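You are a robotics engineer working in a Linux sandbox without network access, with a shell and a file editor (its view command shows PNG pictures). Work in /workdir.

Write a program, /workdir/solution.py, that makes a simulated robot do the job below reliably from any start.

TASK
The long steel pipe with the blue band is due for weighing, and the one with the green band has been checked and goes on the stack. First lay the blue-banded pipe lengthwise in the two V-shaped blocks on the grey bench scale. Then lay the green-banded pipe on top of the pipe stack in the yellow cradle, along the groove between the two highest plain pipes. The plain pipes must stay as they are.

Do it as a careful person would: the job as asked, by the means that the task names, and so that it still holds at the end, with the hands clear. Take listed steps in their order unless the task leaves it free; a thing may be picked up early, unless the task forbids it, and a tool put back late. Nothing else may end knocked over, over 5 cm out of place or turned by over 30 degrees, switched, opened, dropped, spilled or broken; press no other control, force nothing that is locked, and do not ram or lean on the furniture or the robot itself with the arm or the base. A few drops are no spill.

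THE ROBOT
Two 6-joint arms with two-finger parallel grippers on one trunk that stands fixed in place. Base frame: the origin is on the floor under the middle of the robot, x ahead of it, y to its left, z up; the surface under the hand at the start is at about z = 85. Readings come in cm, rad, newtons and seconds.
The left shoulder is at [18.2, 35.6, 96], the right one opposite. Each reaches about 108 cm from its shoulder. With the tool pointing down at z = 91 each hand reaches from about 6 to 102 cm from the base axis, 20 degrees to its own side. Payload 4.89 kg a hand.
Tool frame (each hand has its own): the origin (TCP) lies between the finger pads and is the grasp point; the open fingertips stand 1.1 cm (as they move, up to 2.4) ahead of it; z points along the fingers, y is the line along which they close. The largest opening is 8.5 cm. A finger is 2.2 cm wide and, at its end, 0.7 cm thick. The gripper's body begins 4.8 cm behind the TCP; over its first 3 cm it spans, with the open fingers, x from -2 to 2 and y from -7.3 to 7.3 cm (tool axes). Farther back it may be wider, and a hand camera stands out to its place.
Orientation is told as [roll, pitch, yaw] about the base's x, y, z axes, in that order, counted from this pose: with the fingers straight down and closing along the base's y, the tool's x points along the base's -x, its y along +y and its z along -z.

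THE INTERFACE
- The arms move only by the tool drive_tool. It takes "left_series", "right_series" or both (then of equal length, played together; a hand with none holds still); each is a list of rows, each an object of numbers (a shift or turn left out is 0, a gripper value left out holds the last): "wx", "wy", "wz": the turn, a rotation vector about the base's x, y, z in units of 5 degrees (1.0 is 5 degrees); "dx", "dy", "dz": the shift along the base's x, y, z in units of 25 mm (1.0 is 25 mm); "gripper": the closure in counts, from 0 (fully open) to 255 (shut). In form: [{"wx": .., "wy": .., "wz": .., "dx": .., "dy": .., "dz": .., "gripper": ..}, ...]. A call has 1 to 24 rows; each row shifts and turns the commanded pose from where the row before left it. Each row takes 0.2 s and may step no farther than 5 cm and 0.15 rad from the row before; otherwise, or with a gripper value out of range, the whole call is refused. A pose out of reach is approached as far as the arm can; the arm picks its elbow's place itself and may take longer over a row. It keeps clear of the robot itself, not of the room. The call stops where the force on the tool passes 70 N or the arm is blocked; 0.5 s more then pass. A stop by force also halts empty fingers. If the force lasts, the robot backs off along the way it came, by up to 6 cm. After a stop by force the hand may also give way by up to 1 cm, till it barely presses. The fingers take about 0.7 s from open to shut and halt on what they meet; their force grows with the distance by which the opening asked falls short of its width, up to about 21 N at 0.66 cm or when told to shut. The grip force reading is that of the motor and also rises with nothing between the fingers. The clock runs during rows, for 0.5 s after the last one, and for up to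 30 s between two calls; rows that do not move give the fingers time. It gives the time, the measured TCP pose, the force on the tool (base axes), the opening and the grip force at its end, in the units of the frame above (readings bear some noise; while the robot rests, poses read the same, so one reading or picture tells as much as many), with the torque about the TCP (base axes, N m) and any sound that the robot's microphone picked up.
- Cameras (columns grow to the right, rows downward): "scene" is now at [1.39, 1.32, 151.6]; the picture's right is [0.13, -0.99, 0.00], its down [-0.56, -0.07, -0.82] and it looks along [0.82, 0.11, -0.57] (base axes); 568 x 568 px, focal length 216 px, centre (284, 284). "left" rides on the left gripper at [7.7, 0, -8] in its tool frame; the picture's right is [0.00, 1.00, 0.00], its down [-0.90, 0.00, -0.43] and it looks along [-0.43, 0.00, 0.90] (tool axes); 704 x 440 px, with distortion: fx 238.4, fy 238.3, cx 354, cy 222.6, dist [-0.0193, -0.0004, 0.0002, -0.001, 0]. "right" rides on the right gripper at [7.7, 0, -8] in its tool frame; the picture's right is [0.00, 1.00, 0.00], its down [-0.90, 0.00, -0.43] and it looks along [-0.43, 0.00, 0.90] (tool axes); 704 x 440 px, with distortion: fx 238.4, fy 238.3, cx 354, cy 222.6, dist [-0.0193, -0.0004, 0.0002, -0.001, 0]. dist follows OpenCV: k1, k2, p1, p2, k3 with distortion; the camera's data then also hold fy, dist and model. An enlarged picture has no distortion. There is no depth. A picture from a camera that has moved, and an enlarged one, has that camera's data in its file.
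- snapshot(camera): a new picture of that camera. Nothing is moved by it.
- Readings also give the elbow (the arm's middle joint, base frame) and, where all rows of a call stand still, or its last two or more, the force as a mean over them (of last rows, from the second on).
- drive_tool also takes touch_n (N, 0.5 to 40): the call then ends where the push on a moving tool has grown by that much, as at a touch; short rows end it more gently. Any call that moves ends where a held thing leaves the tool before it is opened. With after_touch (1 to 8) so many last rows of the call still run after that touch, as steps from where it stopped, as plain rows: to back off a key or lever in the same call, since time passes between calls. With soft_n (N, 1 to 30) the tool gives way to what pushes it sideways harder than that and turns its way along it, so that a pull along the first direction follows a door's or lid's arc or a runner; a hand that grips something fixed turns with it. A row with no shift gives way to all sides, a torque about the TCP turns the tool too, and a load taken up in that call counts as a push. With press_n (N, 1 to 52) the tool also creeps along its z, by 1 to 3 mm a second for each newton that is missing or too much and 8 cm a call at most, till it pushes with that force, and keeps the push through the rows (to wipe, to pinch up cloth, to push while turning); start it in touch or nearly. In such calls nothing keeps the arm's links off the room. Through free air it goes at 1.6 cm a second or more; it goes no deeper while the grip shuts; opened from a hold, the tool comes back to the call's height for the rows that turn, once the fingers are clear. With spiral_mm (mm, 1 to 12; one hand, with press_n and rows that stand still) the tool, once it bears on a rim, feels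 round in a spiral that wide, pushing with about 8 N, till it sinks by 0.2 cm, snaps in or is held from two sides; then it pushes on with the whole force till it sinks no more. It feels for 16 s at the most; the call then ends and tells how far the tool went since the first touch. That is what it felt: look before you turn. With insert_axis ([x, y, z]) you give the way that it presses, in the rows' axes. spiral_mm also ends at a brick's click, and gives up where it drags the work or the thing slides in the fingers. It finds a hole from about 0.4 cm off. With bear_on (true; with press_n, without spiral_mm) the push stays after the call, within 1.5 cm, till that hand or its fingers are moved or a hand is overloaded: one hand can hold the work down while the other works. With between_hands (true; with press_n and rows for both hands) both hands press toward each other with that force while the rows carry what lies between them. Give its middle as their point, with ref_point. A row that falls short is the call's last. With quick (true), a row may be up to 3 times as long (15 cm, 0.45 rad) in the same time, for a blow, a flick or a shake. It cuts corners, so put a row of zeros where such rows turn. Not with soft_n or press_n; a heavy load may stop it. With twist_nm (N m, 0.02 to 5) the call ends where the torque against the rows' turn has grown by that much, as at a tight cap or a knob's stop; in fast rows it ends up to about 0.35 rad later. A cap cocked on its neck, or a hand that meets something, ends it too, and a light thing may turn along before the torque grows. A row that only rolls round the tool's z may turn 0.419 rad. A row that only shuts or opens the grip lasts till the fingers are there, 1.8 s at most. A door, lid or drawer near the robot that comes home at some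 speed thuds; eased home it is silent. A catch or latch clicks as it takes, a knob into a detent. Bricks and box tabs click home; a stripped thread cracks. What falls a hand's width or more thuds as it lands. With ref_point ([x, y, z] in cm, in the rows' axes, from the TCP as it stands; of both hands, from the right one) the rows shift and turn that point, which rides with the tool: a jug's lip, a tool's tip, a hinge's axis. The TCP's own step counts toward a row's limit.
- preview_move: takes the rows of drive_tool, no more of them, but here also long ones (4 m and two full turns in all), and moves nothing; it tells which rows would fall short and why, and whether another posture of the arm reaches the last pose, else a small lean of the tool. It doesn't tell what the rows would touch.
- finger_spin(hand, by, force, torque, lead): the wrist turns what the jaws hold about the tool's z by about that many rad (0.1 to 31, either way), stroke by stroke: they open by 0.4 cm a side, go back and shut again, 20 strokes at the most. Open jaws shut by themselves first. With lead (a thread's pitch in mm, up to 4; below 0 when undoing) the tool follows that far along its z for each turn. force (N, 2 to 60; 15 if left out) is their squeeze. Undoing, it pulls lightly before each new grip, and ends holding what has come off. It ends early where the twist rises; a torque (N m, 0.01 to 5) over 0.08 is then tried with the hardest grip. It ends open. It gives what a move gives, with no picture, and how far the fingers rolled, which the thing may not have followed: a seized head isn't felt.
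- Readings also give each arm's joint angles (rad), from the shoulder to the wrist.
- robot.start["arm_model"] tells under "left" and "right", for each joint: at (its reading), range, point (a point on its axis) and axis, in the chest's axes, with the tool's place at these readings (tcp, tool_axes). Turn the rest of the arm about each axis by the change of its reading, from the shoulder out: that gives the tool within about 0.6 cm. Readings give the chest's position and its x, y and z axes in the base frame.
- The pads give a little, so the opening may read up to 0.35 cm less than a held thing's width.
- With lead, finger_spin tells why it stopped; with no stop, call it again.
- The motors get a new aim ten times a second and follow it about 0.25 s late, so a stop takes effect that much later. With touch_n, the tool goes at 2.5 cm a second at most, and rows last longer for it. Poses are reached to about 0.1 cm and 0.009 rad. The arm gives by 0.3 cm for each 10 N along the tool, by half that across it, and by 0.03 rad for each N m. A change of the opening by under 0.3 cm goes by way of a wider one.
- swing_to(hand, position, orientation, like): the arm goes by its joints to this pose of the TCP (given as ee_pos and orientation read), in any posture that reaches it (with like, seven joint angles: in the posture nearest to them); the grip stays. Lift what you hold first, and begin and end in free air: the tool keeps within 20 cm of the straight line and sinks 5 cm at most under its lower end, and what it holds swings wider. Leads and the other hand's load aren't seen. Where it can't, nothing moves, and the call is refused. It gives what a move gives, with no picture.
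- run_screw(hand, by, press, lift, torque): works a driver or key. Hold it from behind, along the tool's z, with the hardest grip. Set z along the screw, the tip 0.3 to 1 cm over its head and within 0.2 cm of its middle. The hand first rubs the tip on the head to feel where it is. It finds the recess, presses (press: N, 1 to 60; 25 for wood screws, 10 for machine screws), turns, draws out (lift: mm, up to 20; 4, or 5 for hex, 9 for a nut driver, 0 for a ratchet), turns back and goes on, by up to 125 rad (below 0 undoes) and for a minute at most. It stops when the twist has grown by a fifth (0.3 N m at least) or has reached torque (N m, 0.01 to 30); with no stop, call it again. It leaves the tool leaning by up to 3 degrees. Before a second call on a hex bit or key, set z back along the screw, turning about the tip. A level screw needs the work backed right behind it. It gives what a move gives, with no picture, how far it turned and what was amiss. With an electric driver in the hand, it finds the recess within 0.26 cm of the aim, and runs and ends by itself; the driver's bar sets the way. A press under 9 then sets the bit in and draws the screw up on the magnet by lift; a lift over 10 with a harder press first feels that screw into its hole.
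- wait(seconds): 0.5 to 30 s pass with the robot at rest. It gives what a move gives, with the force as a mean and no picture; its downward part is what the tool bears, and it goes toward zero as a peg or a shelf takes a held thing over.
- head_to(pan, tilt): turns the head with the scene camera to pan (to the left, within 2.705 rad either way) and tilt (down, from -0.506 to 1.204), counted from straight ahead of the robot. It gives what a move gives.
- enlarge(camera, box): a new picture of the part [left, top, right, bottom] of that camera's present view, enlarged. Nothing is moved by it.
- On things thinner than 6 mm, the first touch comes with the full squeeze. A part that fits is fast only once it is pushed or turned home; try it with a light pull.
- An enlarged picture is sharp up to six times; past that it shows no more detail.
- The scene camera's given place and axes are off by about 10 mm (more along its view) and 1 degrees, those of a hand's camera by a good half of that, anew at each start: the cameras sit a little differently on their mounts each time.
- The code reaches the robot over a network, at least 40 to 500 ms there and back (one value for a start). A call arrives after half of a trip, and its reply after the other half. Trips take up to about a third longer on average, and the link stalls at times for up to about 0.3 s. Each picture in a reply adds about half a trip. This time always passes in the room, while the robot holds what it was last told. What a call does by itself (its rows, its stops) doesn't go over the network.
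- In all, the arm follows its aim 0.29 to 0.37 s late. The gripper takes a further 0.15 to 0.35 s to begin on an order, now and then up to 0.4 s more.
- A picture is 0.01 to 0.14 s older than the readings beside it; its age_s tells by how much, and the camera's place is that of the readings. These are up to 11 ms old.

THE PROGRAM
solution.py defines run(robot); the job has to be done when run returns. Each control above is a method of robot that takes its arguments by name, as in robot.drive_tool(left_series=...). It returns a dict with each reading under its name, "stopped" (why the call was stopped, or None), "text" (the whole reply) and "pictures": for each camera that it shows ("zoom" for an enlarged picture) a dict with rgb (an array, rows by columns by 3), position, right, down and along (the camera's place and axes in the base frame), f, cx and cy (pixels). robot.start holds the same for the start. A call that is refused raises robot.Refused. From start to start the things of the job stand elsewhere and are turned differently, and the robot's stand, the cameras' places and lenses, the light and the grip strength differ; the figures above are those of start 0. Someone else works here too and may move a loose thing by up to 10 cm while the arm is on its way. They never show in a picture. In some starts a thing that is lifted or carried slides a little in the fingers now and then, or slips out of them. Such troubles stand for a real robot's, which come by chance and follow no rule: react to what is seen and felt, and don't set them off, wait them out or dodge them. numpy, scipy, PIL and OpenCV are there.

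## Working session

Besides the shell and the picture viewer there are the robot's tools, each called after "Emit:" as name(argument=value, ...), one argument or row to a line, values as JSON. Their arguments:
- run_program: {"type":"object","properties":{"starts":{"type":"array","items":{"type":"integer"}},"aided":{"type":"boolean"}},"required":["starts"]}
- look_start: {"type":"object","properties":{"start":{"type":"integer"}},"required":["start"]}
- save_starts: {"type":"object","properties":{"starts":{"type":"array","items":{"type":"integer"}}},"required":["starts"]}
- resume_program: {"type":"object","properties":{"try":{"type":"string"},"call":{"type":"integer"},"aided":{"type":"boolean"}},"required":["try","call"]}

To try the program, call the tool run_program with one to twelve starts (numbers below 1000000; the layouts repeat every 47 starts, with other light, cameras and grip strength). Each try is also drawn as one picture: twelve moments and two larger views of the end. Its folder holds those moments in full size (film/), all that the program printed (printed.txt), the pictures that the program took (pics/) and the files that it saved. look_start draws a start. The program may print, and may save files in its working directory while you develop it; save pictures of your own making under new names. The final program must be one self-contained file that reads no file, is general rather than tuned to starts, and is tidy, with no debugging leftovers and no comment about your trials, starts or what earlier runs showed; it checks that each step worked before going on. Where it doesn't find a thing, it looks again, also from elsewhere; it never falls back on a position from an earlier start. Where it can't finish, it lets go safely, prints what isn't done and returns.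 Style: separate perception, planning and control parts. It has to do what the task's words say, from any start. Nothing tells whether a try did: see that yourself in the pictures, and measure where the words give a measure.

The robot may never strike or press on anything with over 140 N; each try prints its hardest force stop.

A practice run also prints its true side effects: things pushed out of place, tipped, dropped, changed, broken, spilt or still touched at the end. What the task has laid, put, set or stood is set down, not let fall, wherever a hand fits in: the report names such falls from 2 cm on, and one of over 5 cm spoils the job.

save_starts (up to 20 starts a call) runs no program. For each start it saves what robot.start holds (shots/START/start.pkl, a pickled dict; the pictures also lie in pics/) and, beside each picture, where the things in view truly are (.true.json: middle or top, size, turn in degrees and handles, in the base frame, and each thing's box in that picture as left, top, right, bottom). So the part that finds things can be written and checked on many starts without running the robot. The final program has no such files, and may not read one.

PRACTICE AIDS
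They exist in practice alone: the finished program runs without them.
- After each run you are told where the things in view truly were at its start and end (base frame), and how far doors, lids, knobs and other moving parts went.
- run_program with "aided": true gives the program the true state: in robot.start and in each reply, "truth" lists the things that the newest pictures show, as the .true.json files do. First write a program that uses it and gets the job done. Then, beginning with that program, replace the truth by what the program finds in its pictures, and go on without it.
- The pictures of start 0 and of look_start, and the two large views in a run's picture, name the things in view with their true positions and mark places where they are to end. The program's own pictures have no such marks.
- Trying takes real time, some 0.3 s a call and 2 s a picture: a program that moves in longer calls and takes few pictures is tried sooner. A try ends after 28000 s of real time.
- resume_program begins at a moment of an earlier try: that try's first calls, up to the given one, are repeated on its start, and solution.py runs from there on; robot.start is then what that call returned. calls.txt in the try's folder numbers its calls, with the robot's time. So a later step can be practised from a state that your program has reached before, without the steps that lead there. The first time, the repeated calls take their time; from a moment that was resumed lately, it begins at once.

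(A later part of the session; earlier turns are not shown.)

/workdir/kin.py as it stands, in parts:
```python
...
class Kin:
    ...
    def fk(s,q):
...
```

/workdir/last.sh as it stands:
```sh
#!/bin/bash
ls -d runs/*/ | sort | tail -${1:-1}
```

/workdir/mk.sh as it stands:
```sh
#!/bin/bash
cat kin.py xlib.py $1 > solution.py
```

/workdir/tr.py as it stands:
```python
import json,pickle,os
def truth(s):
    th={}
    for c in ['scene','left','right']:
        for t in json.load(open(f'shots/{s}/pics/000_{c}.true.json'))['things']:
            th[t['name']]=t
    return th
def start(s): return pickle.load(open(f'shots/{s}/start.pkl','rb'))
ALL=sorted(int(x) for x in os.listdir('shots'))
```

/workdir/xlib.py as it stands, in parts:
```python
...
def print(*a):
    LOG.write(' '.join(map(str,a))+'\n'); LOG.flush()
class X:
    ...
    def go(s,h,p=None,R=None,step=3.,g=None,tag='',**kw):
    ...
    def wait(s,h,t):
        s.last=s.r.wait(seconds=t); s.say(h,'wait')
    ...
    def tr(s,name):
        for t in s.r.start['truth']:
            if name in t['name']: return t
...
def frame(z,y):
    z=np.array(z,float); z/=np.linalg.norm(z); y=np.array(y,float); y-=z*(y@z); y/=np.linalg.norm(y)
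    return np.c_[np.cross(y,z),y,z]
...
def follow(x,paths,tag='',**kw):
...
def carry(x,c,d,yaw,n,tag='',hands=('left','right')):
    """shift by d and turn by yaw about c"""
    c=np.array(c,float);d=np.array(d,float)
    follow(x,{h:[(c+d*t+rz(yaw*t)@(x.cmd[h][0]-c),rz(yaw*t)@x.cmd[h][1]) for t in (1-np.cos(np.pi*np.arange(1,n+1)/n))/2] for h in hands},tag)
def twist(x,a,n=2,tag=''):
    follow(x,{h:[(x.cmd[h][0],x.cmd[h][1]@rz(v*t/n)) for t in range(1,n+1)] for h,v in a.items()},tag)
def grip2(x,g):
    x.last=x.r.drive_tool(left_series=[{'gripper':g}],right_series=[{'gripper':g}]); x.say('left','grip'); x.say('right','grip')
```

```bash
cd /workdir; cat > e1.py <<'EOF'
def brief(x,tag):
    l=x.last; t=[t for t in l['truth'] if x.watch in t['name']][0]
    print('%-8s t%5.1f'%(tag,l['time']),'rel %.2f %.2f'%(l['left_ee_pos'][2]-t['centre'][2],l['right_ee_pos'][2]-t['centre'][2]),'dx %.1f'%(l['left_ee_pos'][0]-t['centre'][0]),'roll',t['tilt'],'Fy,z',l['left_force'][1:],l['right_force'][1:],'Tz',l['left_wrist_torque'][2],l['right_wrist_torque'][2],'op',l['left_opening'],l['right_opening'])
def seat(x,g,tw):
    follow(x,{h:[(x.cmd[h][0]*[1,1,0]+[0,0,g[2]-0.7],x.cmd[h][1])] for h in x.cmd})
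    grip2(x,255)
    for a,n in tw: twist(x,{'left':a,'right':-a},n)
    brief(x,'tw')
def unseat(x,tw):
    a=sum(a for a,n in tw); twist(x,{'left':-a,'right':a},5); grip2(x,0)
def run(robot):
    x=X(robot); x.watch='green'; say=x.say; x.say=lambda *a:None
    g=np.array(x.tr('green')['centre'])
    pl=g+[-14,0,-0.7]; pr=g+[8.5,0,-0.7]
    x.go('right',pr+[-3,0,12]); x.go('right',pr+[0,0,6]); x.go('right',pr,step=1)
    x.go('left',[50,5,115]); x.go('left',pl+[0,0,8]); x.go('left',pl,step=1)
    tw=((20,8),(4,3),(-1,1)); seat(x,g,tw); print('grip',x.last['left_finger_force'])
    carry(x,g,[-1,0,8],0,10); brief(x,'lift'); x.wait('left',10); brief(x,'wait')
    g=g+[-1,0,8]
    for k in range(3): carry(x,g,[-7,9,0],0,20); g=g+[-7,9,0]; brief(x,'slow')
    carry(x,g,[0,0,-11],0,16); g=g+[0,0,-11]; brief(x,'down')
    for k in range(2):
        carry(x,g,[0,0,6],0,6); brief(x,'up'); carry(x,g,[0,0,-6],0,6); brief(x,'down')
    for k in range(2):
        carry(x,g,[0,12,0],0,10); brief(x,'left'); carry(x,g,[0,-12,0],0,10); brief(x,'right')
    for k in range(2):
        carry(x,g,[-8,0,0],0,8); brief(x,'back'); carry(x,g,[8,0,0],0,8); brief(x,'fwd')
    carry(x,g,[0,0,-3],0,8); unseat(x,tw)
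    carry(x,g,[0,0,12],0,8)
EOF
./mk.sh e1.py
```

```text
(no output)
```

Emit:
run_program(
  starts=[47,32],
  aided=true,
)

```text
start 47: the program ran to its end; ended at 109 s after 33 calls; force stops 0; side effects: none; picture: runs/014_start47/film.png
truly, at the start (base frame, cm): blue-marked steel pipe middle [75.8, 50.0, 110.9], turned -90.0 degrees; scale cradle top [74.0, -37.2, 92.3], turned -90.0 degrees; green-marked steel pipe middle [79.8, -20.0, 94.4], turned -90.0 degrees; gauge anvil middle [52.0, -20.0, 93.0], slid to -0.0 (shut 0.0, open 6.2)
truly, at the end (base frame, cm): blue-marked steel pipe middle [75.8, 50.0, 110.9], turned -90.0 degrees; green-marked steel pipe middle [57.6, 7.1, 88.8], turned -90.0 degrees; red end cap middle [88.5, 3.0, 90.5], turned -10.0 degrees; pipe sample ring middle [88.5, 3.0, 88.0], turned -10.0 degrees; pipe sample ring middle [90.0, 13.5, 88.0], turned -50.0 degrees; gauge anvil middle [52.0, -20.0, 93.0], slid to -0.0 (shut 0.0, open 6.2); rubber stamp middle [88.0, -8.0, 88.9], turned -85.0 degrees; red end cap middle [89.0, 24.0, 90.5], turned -90.0 degrees; pipe sample ring middle [89.0, 24.0, 88.0], turned -90.0 degrees; steel pipe middle [75.3, 38.5, 91.2], turned -90.0 degrees; hold ticket middle [97.2, -4.0, 85.0], its own corners [[93.6, 2.5, 85.0], [93.2, -10.2, 85.0], [100.8, -10.5, 85.0], [101.2, 2.2, 85.0]], 100% lying open; steel pipe middle [75.9, 42.3, 97.8], turned -90.0 degrees; red end cap middle [100.5, 13.0, 85.8], turned -90.0 degrees; gauge power key middle [77.5, -27.5, 88.4], slid to -0.0 (shut 0.0, open 0.4); steel pipe middle [76.1, 46.1, 104.4], turned -90.0 degrees; steel pipe middle [75.9, 46.1, 91.2], turned -90.0 degrees
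truly, parts that move: gauge anvil slides from 0 (shut) to 62 (open) mm: -0 at the start, -0 to -0 on the way, -0 at the end; gauge power key slides from 0 (shut) to 4 (open) mm: -0 at the start, -0 to -0 on the way, -0 at the end; ink pad lid turns from 180 (shut) to 0 (open) degrees: -0 at the start, -0 to -0 on the way, -0 at the end; tare key slides from 0 (shut) to 4 (open) mm: -0 at the start, -0 to -0 on the way, -0 at the end; scale power key slides from 0 (shut) to 4 (open) mm: -0 at the start, -0 to -0 on the way, -0 at the end; left bench drawer slides from 0 (shut) to 340 (open) mm: 0 at the start, 0 to 0 on the way, 0 at the end

start 32: the program ran to its end; ended at 94 s after 33 calls; force stops 0; side effects: none; picture: runs/014_start32/film.png
truly, at the start (base frame, cm): blue-marked steel pipe middle [75.8, 50.0, 110.9], turned -90.0 degrees; scale cradle top [54.7, -40.5, 92.3], turned -90.0 degrees; green-marked steel pipe middle [79.8, -20.0, 94.4], turned -90.0 degrees; pipe stack top top [76.0, 50.0, 107.1], turned -90.0 degrees
truly, at the end (base frame, cm): blue-marked steel pipe middle [75.8, 50.0, 110.9], turned -90.0 degrees; scale cradle top [54.7, -40.5, 92.3], turned -90.0 degrees; green-marked steel pipe middle [57.8, 7.1, 88.8], turned -90.0 degrees; red end cap middle [88.5, 3.0, 90.5], turned -10.0 degrees; pipe sample ring middle [88.5, 3.0, 88.0], turned -10.0 degrees; pipe sample ring middle [90.0, 13.5, 88.0], turned -50.0 degrees; rubber stamp middle [88.0, -8.0, 88.9], turned -85.0 degrees; gauge anvil middle [52.0, -20.0, 93.0], slid to -0.0 (shut 0.0, open 6.2); red end cap middle [89.0, 24.0, 90.5], turned -90.0 degrees; pipe sample ring middle [89.0, 24.0, 88.0], turned -90.0 degrees; steel pipe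 middle [75.3, 38.5, 91.2], turned -90.0 degrees; hold ticket middle [97.2, -4.0, 85.0], its own corners [[93.6, 2.5, 85.0], [93.2, -10.2, 85.0], [100.8, -10.5, 85.0], [101.2, 2.2, 85.0]], 100% lying open; steel pipe middle [75.9, 42.3, 97.8], turned -90.0 degrees; red end cap middle [100.5, 13.0, 85.8], turned -90.0 degrees; gauge power key middle [77.5, -27.5, 88.4], slid to -0.0 (shut 0.0, open 0.4); steel pipe middle [76.1, 46.1, 104.4], turned -90.0 degrees
truly, parts that move: gauge power key slides from 0 (shut) to 4 (open) mm: -0 at the start, -0 to -0 on the way, -0 at the end; degreaser spray trigger turns from 0 (shut) to 20 (open) degrees: -0 at the start, -0 to -0 on the way, -0 at the end; gauge anvil slides from 0 (shut) to 62 (open) mm: -0 at the start, -0 to -0 on the way, -0 at the end; ink pad lid turns from 180 (shut) to 0 (open) degrees: -0 at the start, -0 to -0 on the way, -0 at the end; left bench drawer slides from 0 (shut) to 340 (open) mm: 0 at the start, 0 to 0 on the way, 0 at the end
```

```bash
cd /workdir; for d in $(./last.sh 2); do echo $d; cut -c1-200 $d/log.txt; done
```

```text
runs/014_start32/
tw       t 25.8 rel -0.94 -0.97 dx -13.9 roll 30 Fy,z [-6.4, -1.1] [-2.3, -0.3] Tz 2.79 -2.82 op 8.61 8.59
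grip 30.8
lift     t 28.5 rel -0.85 -1.01 dx -13.9 roll 30 Fy,z [2.8, -18.6] [-1.8, -27.7] Tz 4.1 -3.56 op 8.61 8.59
wait     t 39.1 rel -0.84 -0.99 dx -13.9 roll 30 Fy,z [1.6, -18.3] [-2.6, -28.3] Tz 4.06 -3.55 op 8.61 8.59
slow     t 43.9 rel -0.78 -0.94 dx -13.9 roll 30 Fy,z [2.0, -17.4] [-2.1, -28.1] Tz 4.15 -3.7 op 8.61 8.59
slow     t 48.6 rel -0.74 -0.90 dx -13.9 roll 30 Fy,z [2.4, -17.7] [-2.2, -28.6] Tz 4.02 -3.6 op 8.63 8.59
slow     t 53.3 rel -0.80 -0.95 dx -13.9 roll 30 Fy,z [2.3, -17.9] [-2.0, -28.8] Tz 4.31 -3.73 op 8.63 8.59
down     t 57.2 rel -0.75 -0.93 dx -14.0 roll 30 Fy,z [2.2, -18.3] [-2.1, -28.0] Tz 4.22 -3.61 op 8.63 8.59
up       t 59.1 rel -0.83 -0.97 dx -13.9 roll 30 Fy,z [2.7, -18.1] [-2.9, -29.3] Tz 4.07 -3.55 op 8.63 8.59
down     t 61.0 rel -0.79 -1.02 dx -13.9 roll 30 Fy,z [2.5, -18.4] [-3.1, -28.0] Tz 4.17 -3.52 op 8.63 8.59
up       t 62.9 rel -0.71 -0.93 dx -14.0 roll 30 Fy,z [3.2, -18.8] [-2.3, -27.9] Tz 4.21 -3.61 op 8.63 8.59
down     t 64.8 rel -0.82 -0.99 dx -14.0 roll 30 Fy,z [2.5, -17.1] [-2.7, -28.6] Tz 3.92 -3.59 op 8.63 8.59
left     t 67.5 rel -0.70 -0.99 dx -13.9 roll 30 Fy,z [2.3, -20.1] [-1.9, -27.1] Tz 4.04 -3.5 op 8.63 8.59
right    t 70.2 rel -0.76 -0.99 dx -14.0 roll 30 Fy,z [2.5, -18.9] [-3.3, -28.6] Tz 4.24 -3.5 op 8.63 8.59
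left     t 72.9 rel -0.79 -1.01 dx -13.9 roll 30 Fy,z [1.4, -18.8] [-1.7, -28.7] Tz 3.78 -3.46 op 8.63 8.59
right    t 75.6 rel -0.75 -0.96 dx -14.0 roll 30 Fy,z [2.6, -17.9] [-2.5, -29.2] Tz 4.18 -3.62 op 8.63 8.59
back     t 77.9 rel -0.78 -0.96 dx -14.0 roll 30 Fy,z [2.5, -17.4] [-1.8, -28.5] Tz 4.03 -3.42 op 8.63 8.59
fwd      t 80.2 rel -0.79 -0.91 dx -14.0 roll 30 Fy,z [2.6, -18.3] [-3.0, -28.5] Tz 4.05 -3.66 op 8.63 8.59
back     t 82.5 rel -0.74 -0.88 dx -13.9 roll 30 Fy,z [1.9, -17.4] [-1.9, -29.9] Tz 4.23 -3.72 op 8.63 8.59
fwd      t 84.8 rel -0.78 -0.90 dx -13.9 roll 30 Fy,z [1.3, -19.3] [-1.1, -28.1] Tz 4.03 -3.6 op 8.63 8.59
runs/014_start47/
tw       t 30.9 rel -0.88 -0.93 dx -14.0 roll 30 Fy,z [0.3, 0.3] [-0.5, -0.5] Tz 2.47 -2.6 op 8.58 8.59
grip 30.1
lift     t 34.1 rel -0.72 -0.94 dx -14.0 roll 30 Fy,z [-0.4, -18.2] [1.0, -29.3] Tz 3.24 -3.55 op 8.58 8.59
wait     t 45.0 rel -0.69 -0.92 dx -14.0 roll 30 Fy,z [-1.8, -19.3] [1.1, -27.1] Tz 3.27 -3.51 op 8.58 8.59
slow     t 50.1 rel -0.44 -0.82 dx -14.0 roll 30 Fy,z [3.7, -17.5] [-3.2, -29.2] Tz 5.3 -4.53 op 8.64 8.64
slow     t 55.3 rel -0.47 -0.80 dx -14.0 roll 30 Fy,z [3.7, -16.6] [-4.3, -30.6] Tz 5.43 -4.59 op 8.64 8.64
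slow     t 60.4 rel -0.47 -0.82 dx -13.9 roll 30 Fy,z [4.5, -17.2] [-4.5, -28.9] Tz 5.48 -4.5 op 8.64 8.64
down     t 64.7 rel -0.33 -0.61 dx -14.0 roll 30 Fy,z [4.9, -17.4] [-4.9, -27.3] Tz 5.36 -4.39 op 8.64 8.64
up       t 67.0 rel -0.44 -0.65 dx -14.0 roll 30 Fy,z [3.2, -17.0] [-4.1, -30.3] Tz 5.49 -4.64 op 8.64 8.64
down     t 69.3 rel -0.30 -0.63 dx -14.0 roll 30 Fy,z [2.3, -19.0] [-2.1, -28.6] Tz 4.71 -4.29 op 8.64 8.64
up       t 71.7 rel -0.32 -0.63 dx -13.9 roll 30 Fy,z [2.0, -17.8] [-2.3, -28.4] Tz 5.21 -4.67 op 8.64 8.64
down     t 74.0 rel -0.34 -0.58 dx -13.9 roll 30 Fy,z [1.0, -16.7] [-1.9, -29.3] Tz 4.99 -4.53 op 8.64 8.64
left     t 77.1 rel 0.11 -0.17 dx -13.9 roll 29 Fy,z [3.3, -16.4] [-3.3, -30.0] Tz 5.34 -4.74 op 8.64 8.64
right    t 80.2 rel 0.27 0.09 dx -14.0 roll 29 Fy,z [2.4, -18.5] [-3.1, -27.2] Tz 5.49 -4.8 op 8.64 8.64
left     t 83.4 rel 0.35 0.04 dx -14.0 roll 29 Fy,z [-5.5, -18.7] [5.1, -29.1] Tz 10.52 -11.79 op 8.66 8.69
right    t 86.5 rel 0.20 0.14 dx -13.9 roll 29 Fy,z [-3.7, -16.0] [3.0, -30.7] Tz 10.5 -11.42 op 8.66 8.69
back     t 89.2 rel 0.22 0.10 dx -14.0 roll 29 Fy,z [-1.8, -17.6] [1.1, -28.3] Tz 9.25 -9.68 op 8.66 8.69
fwd      t 92.0 rel 0.22 0.12 dx -13.9 roll 29 Fy,z [-5.4, -18.2] [4.9, -29.8] Tz 9.7 -10.84 op 8.66 8.69
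back     t 94.7 rel 0.24 0.03 dx -13.9 roll 29 Fy,z [-0.6, -18.1] [-0.1, -30.2] Tz 8.0 -8.33 op 8.66 8.69
fwd      t 97.4 rel 0.34 0.08 dx -13.8 roll 29 Fy,z [-2.4, -18.0] [2.1, -29.9] Tz 7.9 -8.45 op 8.66 8.73
```

View /workdir/runs/014_start32/film.png

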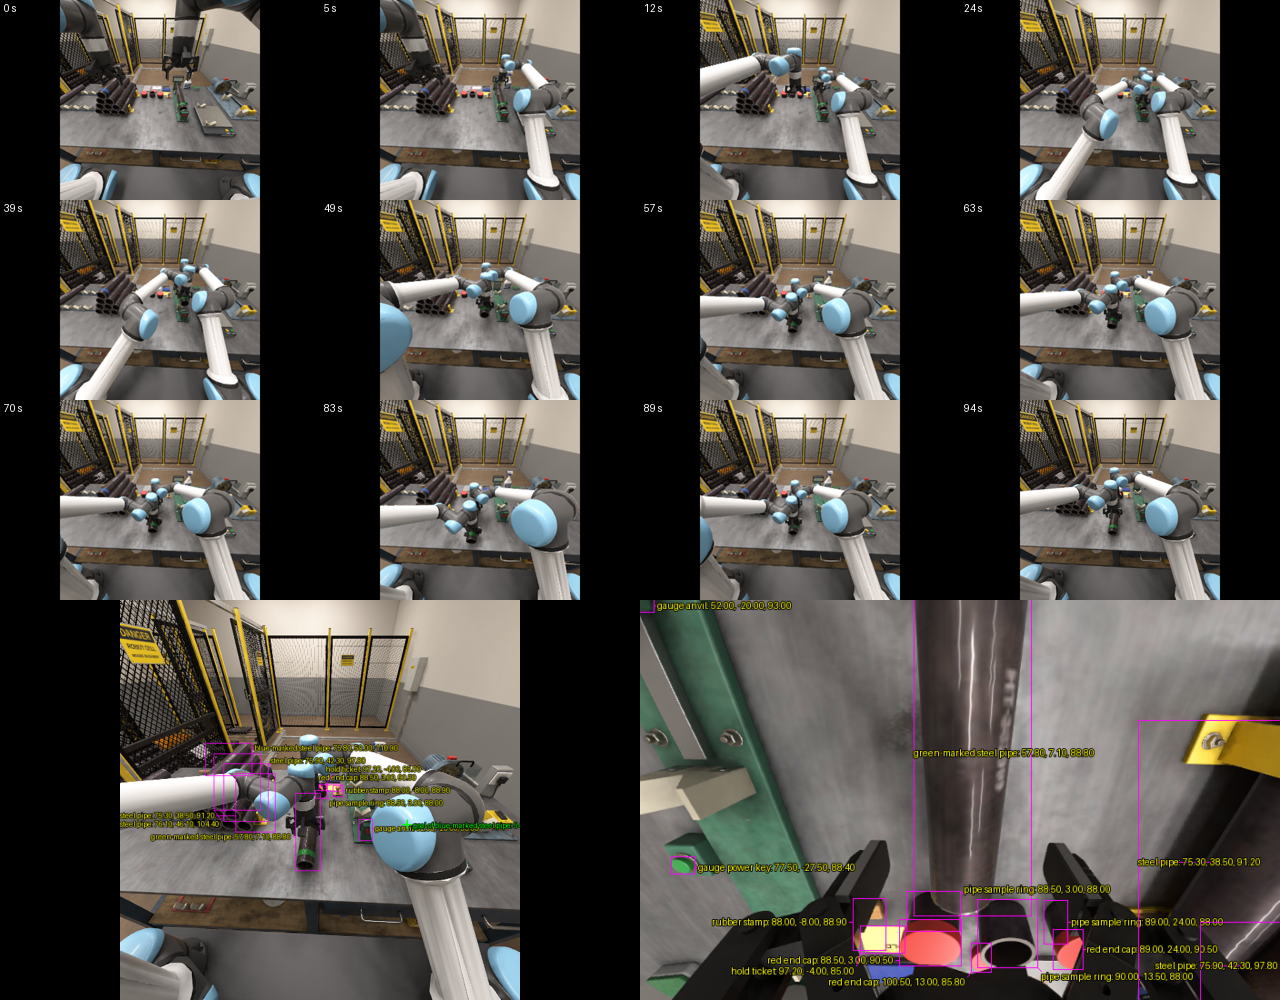

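```bash
cd /workdir; python3 -c "
from tr import *
import json
s=start(0); print(json.dumps(s['arm_model']['right'])[:1500]); print(s['pictures']['left'].keys())
for k,v in s['pictures']['left'].items():
    if k!='rgb': print(k,v)
for i in (1,2,3,4,5): print({k:v for k,v in start(i)['pictures']['left'].items() if k in('f','fy','cx','cy','dist')}, start(i)['pictures']['scene']['f'], start(i)['chest position'])
"
```

```text
{"at": [0.4222, -0.15062, 0.0, 1.29137, 1.14075, 1.5708, 0.42237], "range": [[-2.96706, 2.96706], [-1.65806, 1.95477], [0.0, 0.0], [0.03491, 2.86234], [-1.15192, 4.76475], [-2.96706, 2.96706], [-3.05433, 3.05433]], "point": [[6.0, -42.0, 0.0], [0.34, -29.41, 0.0], [0.34, -29.41, 0.0], [-0.11, -43.98, 42.02], [32.39, -29.38, 58.36], [27.19, -17.79, 58.36], [36.31, -13.69, 48.36]], "axis": [[0.0, 0.0, 1.0], [-0.4098, 0.9122, 0.0], [0.0, 0.0, 0.0], [-0.4098, 0.9122, 0.0], [0.4098, -0.9122, 0.0], [-0.9122, -0.4098, -0.0001], [0.0001, 0.0, -1.0]], "slides": [false, false, false, false, false, false, false], "tcp": [36.31, -13.69, 34.16], "tool_axes": [[-1.0, 0.0002, -0.0001], [0.0002, 1.0, 0.0], [0.0001, 0.0, -1.0]]}
dict_keys(['position', 'right', 'down', 'along', 'f', 'cx', 'cy', 'fy', 'dist', 'model', 'age_s', 'rgb'])
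position [ 20.76  55.7  138.16]
right [ 2.0e-04  1.0e+00 -1.5e-03]
down [9.026e-01 4.000e-04 4.304e-01]
along [ 0.4304 -0.0015 -0.9026]
f 238.4
cx 354.0
cy 222.6
fy 238.3
dist [-0.0193 -0.0004  0.0002 -0.001   0.    ]
model radial
age_s 0.103
{'f': 238.4, 'cx': 354.0, 'cy': 222.6, 'fy': 238.3, 'dist': array([-0.0193, -0.0004,  0.0002, -0.001 ,  0.    ])} 219.4 [0.0, -0.01, 96.01]
{'f': 238.4, 'cx': 354.0, 'cy': 222.6, 'fy': 238.3, 'dist': array([-0.0193, -0.0004,  0.0002, -0.001 ,  0.    ])} 230.5 [0.03, 0.0, 95.99]
{'f': 238.4, 'cx': 354.0, 'cy': 222.6, 'fy': 238.3, 'dist': array([-0.0193, -0.0004,  0.0002, -0.001 ,  0.    ])} 221.0 [-0.01, -0.01, 96.0]
{'f': 238.4, 'cx': 354.0, 'cy': 222.6, 'fy': 238.3, 'dist': array([-0.0193, -0.0004,  0.0002, -0.001 ,  0.    ])} 238.7 [-0.01, 0.02, 96.0]
{'f': 238.4, 'cx': 354.0, 'cy': 222.6, 'fy': 238.3, 'dist': array([-0.0193, -0.0004,  0.0002, -0.001 ,  0.    ])} 252.8 [-0.0, -0.01, 95.98]
```

```bash
mkdir -p /workdir/src && cd /workdir/src && cat > a_head.py <<'EOF'
"""Lays the blue-banded pipe in the scale's V-blocks, then the green-banded one on the stack.

A pipe is too heavy for a plain pinch. Each hand therefore shuts its jaws on it from above and
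turns them about the tool axis until they jam, as a pipe wrench does; the two hands turn opposite
ways, so that their torques cancel. On its way each pipe is set down on the bench once to change
the grip, and where only one arm reaches, that arm slides it along its rest.

Lengths are in cm, angles in rad, forces in N and torques in N m, all in the base frame.
"""
from dataclasses import dataclass, replace

import cv2
import numpy as np
from scipy.optimize import least_squares
from scipy.spatial.transform import Rotation

HANDS = ("left", "right")
AHEAD, LEFT, UP = np.eye(3)
TOOL_DOWN = np.diag([-1.0, 1.0, -1.0])
DEG = np.pi / 180

BENCH_Z = 85.0
PIPE_RADIUS, PIPE_HALF, PIPE_WEIGHT = 3.8, 21.75, 47.0


class Trouble(Exception):
    """A step did not work; the job looks again and starts it anew."""


# ======================================================================================
# Geometry
# ======================================================================================

def dot(a, b):
    return np.sum(a * b, axis=-1)


def norm(a):
    return np.sqrt(dot(a, a))


def unit(a):
    return a / norm(a)[..., None]


def vector(*parts):
    return np.stack(np.broadcast_arrays(*parts), axis=-1).astype(float)


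def scaled(amount, direction):
    return np.asarray(amount)[..., None] * direction


def apply(rotation, point):
    return dot(rotation, np.asarray(point)[..., None, :])


def turn(axis, angle):
    """Rotation matrices about the coordinate axis 0, 1 or 2."""
    angle = np.asarray(angle, float)
    i, j = (axis + 1) % 3, (axis + 2) % 3
    matrix = np.zeros(angle.shape + (3, 3))
    matrix[..., axis, axis] = 1
    matrix[..., i, i] = matrix[..., j, j] = np.cos(angle)
    matrix[..., j, i] = np.sin(angle)
    matrix[..., i, j] = -np.sin(angle)
    return matrix


def rotation_vector(matrix):
    return Rotation.from_matrix(matrix).as_rotvec()


def wrap(angle):
    return (angle + np.pi) % (2 * np.pi) - np.pi


def heading(yaw, rise=0.0):
    return vector(np.cos(yaw) * np.cos(rise), np.sin(yaw) * np.cos(rise), np.sin(rise))


def minimise(cost, low, high, size=120, rounds=100, seed=0):
    """Differential evolution on a cost that takes one candidate a row."""
    rng = np.random.default_rng(seed)
    low, high = np.array(low, float), np.array(high, float)
    pool = rng.uniform(low, high, (6 * size, len(low)))
    costs = cost(pool)
    keep = np.argsort(costs)[:size]
    pool, costs = pool[keep], costs[keep]
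    for _ in range(rounds):
        good = pool[np.argsort(costs)[rng.integers(size // 5, size=size)]]
        spread = pool[rng.permutation(size)] - pool[rng.permutation(size)]
        trial = pool + rng.uniform(0.4, 0.9, (size, 1)) * (good - pool + spread)
        trial = np.clip(np.where(rng.random(pool.shape) < 0.85, trial, pool), low, high)
        trial_costs = cost(trial)
        better = trial_costs < costs
        pool[better], costs[better] = trial[better], trial_costs[better]
    return pool[np.argmin(costs)], costs.min()

EOF
cat > c_arm.py <<'EOF'

# ======================================================================================
# Planning: the arms and the room they have
# ======================================================================================

class Arm:
    """Closed-form kinematics of one arm, elbow up, and the spheres that wrap it."""

    UPPER, FORE, SHOULDER_OFFSET, WRIST_OFFSET, WRIST, TOOL = 42.5, 39.2, 13.8, 13.4, 10.0, 24.2
    LINK_RADII = [8.0, 7.0, 6.0, 6.0, 7.0, 6.0, 4.8, 4.8, 4.8, 5.5, 5.5, 6.0, 6.0]
    GRIPPER = np.array([[0, 0, -18.5, 4.5], [0, 0, -13.5, 4.2], [0, 0, -9.0, 3.9], [7.9, 0, -8.6, 2.6],
                        [0, 5.3, -7.0, 2.2], [0, -5.3, -7.0, 2.2], [0, 5.5, -4.3, 2.0], [0, -5.5, -4.3, 2.0],
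                        [0, 4.8, -1.7, 1.3], [0, -4.8, -1.7, 1.3], [0, 4.5, 0.3, 1.1], [0, -4.5, 0.3, 1.1]])
    RADII = np.r_[LINK_RADII, GRIPPER[:, 3]]
    INNER, OUTER, COARSE = slice(0, 5), slice(11, 19), slice(1, 21)

    def __init__(self, hand, start):
        model = start["arm_model"][hand]
        self.mirror = np.array([1.0, 1.0 if hand == "right" else -1.0, 1.0])
        self.base = (np.array(model["point"][0]) + start["chest position"]) * self.mirror
        self.low, self.high = np.delete(model["range"], 2, axis=0).T

    def solve(self, point, axes):
        """Joint angles for tool poses, and how far (about cm) these lie inside the arm's reach."""
        axes = axes * np.outer(self.mirror, self.mirror)
        x, z = axes[..., 0], axes[..., 2]
        wrist = point * self.mirror - self.TOOL * z - self.base
        radius = np.hypot(wrist[..., 0], wrist[..., 1])
        q1 = np.arctan2(wrist[..., 1], wrist[..., 0]) - np.arcsin(np.minimum(self.WRIST_OFFSET / radius, 1))
        out, side = heading(q1), heading(q1 + np.pi / 2)
        q5 = np.arccos(np.clip(dot(z, side), -1, 1))
        droop = np.arctan2(-dot(z, out), -z[..., 2])
        link = heading(q1, -droop)
        far, high = dot(wrist - self.WRIST * link, out), (wrist - self.WRIST * link)[..., 2]
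        span = np.hypot(far, high)
        bend = np.clip((span ** 2 - self.UPPER ** 2 - self.FORE ** 2) / (2 * self.UPPER * self.FORE), -1, 1)
        q3 = np.arccos(bend)
        q2 = np.arctan2(far, high) - np.arctan2(self.FORE * np.sin(q3), self.UPPER + self.FORE * bend)
        q4 = (q2 + q3 - droop - self.low[3]) % (2 * np.pi) + self.low[3]
        q6 = np.arctan2(-dot(x, np.cross(z, link)), -dot(x, link))
        joints = vector(q1, q2, q3, q4, q5, q6)
        to_stops = np.minimum(joints - self.low, self.high - joints)
        to_stops[..., 2] = self.high[2] - q3
        slack = vector(self.UPPER + self.FORE - span, 15 * to_stops.min(-1),
                       radius - self.WRIST_OFFSET - 4, 15 * (np.sin(q5) - 0.3))
        return joints, slack.min(-1)

    def place(self, joints):
        """Tool point, tool axes and sphere centres at these joint angles."""
        q1, q2, q3, q4, q5, q6 = np.moveaxis(joints, -1, 0)
        side = heading(q1 + np.pi / 2)
        elbow = self.base + self.UPPER * heading(q1, np.pi / 2 - q2)
        first = elbow + self.FORE * heading(q1, np.pi / 2 - q2 - q3)
        link = heading(q1, q4 - q2 - q3)
        second = first + self.WRIST_OFFSET * side
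        third = second + self.WRIST * link
        z = scaled(np.sin(q5), heading(q1, q4 - q2 - q3 - np.pi / 2)) + scaled(np.cos(q5), side)
        x = -scaled(np.cos(q6), link) - scaled(np.sin(q6), np.cross(z, link))
        axes = np.stack([x, np.cross(z, x), z], axis=-1) * np.outer(self.mirror, self.mirror)
        point = (third + self.TOOL * z) * self.mirror
        links = [self.base + 0 * side]
        links += [self.base + self.SHOULDER_OFFSET * side + t * (elbow - self.base) for t in (0, 0.33, 0.67, 1)]
        links += [elbow + t * (first - elbow) for t in (0, 0.25, 0.5, 0.75, 1)]
        links += [(first + second) / 2, second, third]
        gripper = point[..., None, :] + self.GRIPPER[:, :3] @ np.swapaxes(axes, -1, -2)
        return point, axes, np.concatenate([np.stack(links, axis=-2) * self.mirror, gripper], axis=-2)


def gap_between(spheres, others, part=Arm.COARSE, other_part=Arm.COARSE):
    """The least gap between some spheres of one arm and some of another, or of the same one."""
    a, b = spheres[..., part, :], others[..., other_part, :]
    squares = dot(a, a)[..., None] + dot(b, b)[..., None, :] - 2 * a @ np.swapaxes(b, -1, -2)
    gaps = np.sqrt(np.maximum(squares, 0)) - Arm.RADII[part, None] - Arm.RADII[other_part]
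    return gaps.min(axis=(-1, -2))


class Room:
    """What the arms and a carried pipe keep clear of: the bench, boxes and pipes."""

    FAR = 8.0

    def __init__(self, boxes=(), pipes=()):
        self.boxes = [(np.zeros(3), 0.0, (-15, 6, -8, 8, 80, 165))] + list(boxes)
        self.pipes = list(pipes)

    def plus(self, *pipes):
        return Room(self.boxes[1:], self.pipes + [pipe for pipe in pipes if pipe is not None])

    def gaps(self, centres, radii):
        """The gap of each sphere to the nearest thing, up to FAR."""
        shape = centres.shape[:-1]
        radii = np.broadcast_to(radii, shape).ravel()
        x, y, z = centres.reshape(-1, 3).T
        lowest = z - radii
        gaps = np.minimum(lowest - BENCH_Z, self.FAR)
        for origin, yaw, (x0, x1, y0, y1, z0, z1) in self.boxes:
            middle = origin + turn(2, yaw) @ [(x0 + x1) / 2, (y0 + y1) / 2, (z0 + z1) / 2]
            near = np.flatnonzero(lowest < origin[2] + z1 + self.FAR)
            dx, dy = x[near] - middle[0], y[near] - middle[1]
            a = np.abs(dx * np.cos(yaw) + dy * np.sin(yaw)) - (x1 - x0) / 2
            b = np.abs(dy * np.cos(yaw) - dx * np.sin(yaw)) - (y1 - y0) / 2
            c = np.abs(z[near] - middle[2]) - (z1 - z0) / 2
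            outside = np.sqrt(np.maximum(a, 0) ** 2 + np.maximum(b, 0) ** 2 + np.maximum(c, 0) ** 2)
            inside = np.minimum(np.maximum(np.maximum(a, b), c), 0)
            gaps[near] = np.minimum(gaps[near], outside + inside - radii[near])
        for pipe in self.pipes:
            near = np.flatnonzero(lowest < pipe.centre[2] + 2 * PIPE_RADIUS + self.FAR)
            offset = centres.reshape(-1, 3)[near] - pipe.centre
            along = offset @ pipe.axis
            a = np.abs(along) - PIPE_HALF
            b = np.sqrt(np.maximum(dot(offset, offset) - along ** 2, 0)) - PIPE_RADIUS
            distance = np.hypot(np.maximum(a, 0), np.maximum(b, 0)) + np.minimum(np.maximum(a, b), 0)
            gaps[near] = np.minimum(gaps[near], distance - radii[near])
        return gaps.reshape(shape)

    def arm_gap(self, spheres):
        """The least gap of an arm to the room and to itself."""
        to_room = self.gaps(spheres[..., 2:, :], Arm.RADII[2:]).min(-1)
        return np.minimum(to_room, gap_between(spheres, spheres, Arm.INNER, Arm.OUTER))

EOF
cd /workdir; cat > t1.py <<'EOF'
exec(open('src/a_head.py').read()+open('src/c_arm.py').read())
from tr import *
from kin import Kin
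s=start(0)
for h in HANDS:
    A=Arm(h,s); q=np.delete(s[h+'_joint angles'],2); p,R,S=A.place(q); print(p,R.round(2),A.solve(p,R),q, Room().arm_gap(S))
    rng=np.random.default_rng(0); Q=rng.uniform([-1,-.5,.3,0,.5,-3],[1,1.2,2.4,3,2.6,3],(200,6))
    p,R,S=A.place(Q); print(max(np.abs(Kin(h).fk(q)[0]-pp).max() for q,pp in zip(Q,p)), np.median(np.abs(A.solve(p,R)[0]-Q).max(1)))
L,Rr=Arm('left',s),Arm('right',s)
for xr in (86.8,88.8):
    print(gap_between(L.place(L.solve(np.array([66.8,-20,93.7]),TOOL_DOWN)[0])[2],Rr.place(Rr.solve(np.array([xr,-20,93.7]),TOOL_DOWN)[0])[2]), L.solve(np.array([66.8,-20,93.7]),TOOL_DOWN)[1],Rr.solve(np.array([xr,-20,93.7]),TOOL_DOWN)[1])
EOF
python3 t1.py
```

```text
[ 28.30271193  55.69564735 130.23581527] [[-1.  0. -0.]
 [-0.  1.  0.]
 [ 0.  0. -1.]] (array([-1.087, -0.503,  1.503,  1.   ,  1.571, -1.087]), np.float64(8.786494252669561)) [-1.087 -0.503  1.503  1.     1.571 -1.087] 2.8237289865546593
0.020000000000038654 4.440892098500626e-16
[ 36.32374327 -13.68325661 130.13121841] [[-1. -0. -0.]
 [ 0.  1. -0.]
 [ 0. -0. -1.]] (array([ 0.422, -0.15 ,  1.292,  1.141,  1.571,  0.422]), np.float64(10.499999688879193)) [ 0.422 -0.15   1.292  1.141  1.571  0.422] 8.0
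0.020000000000038654 4.440892098500626e-16
-1.8904920219192398 2.787870538819675 5.798615346857105
0.0958488932247974 2.787870538819675 3.92353366942028
```

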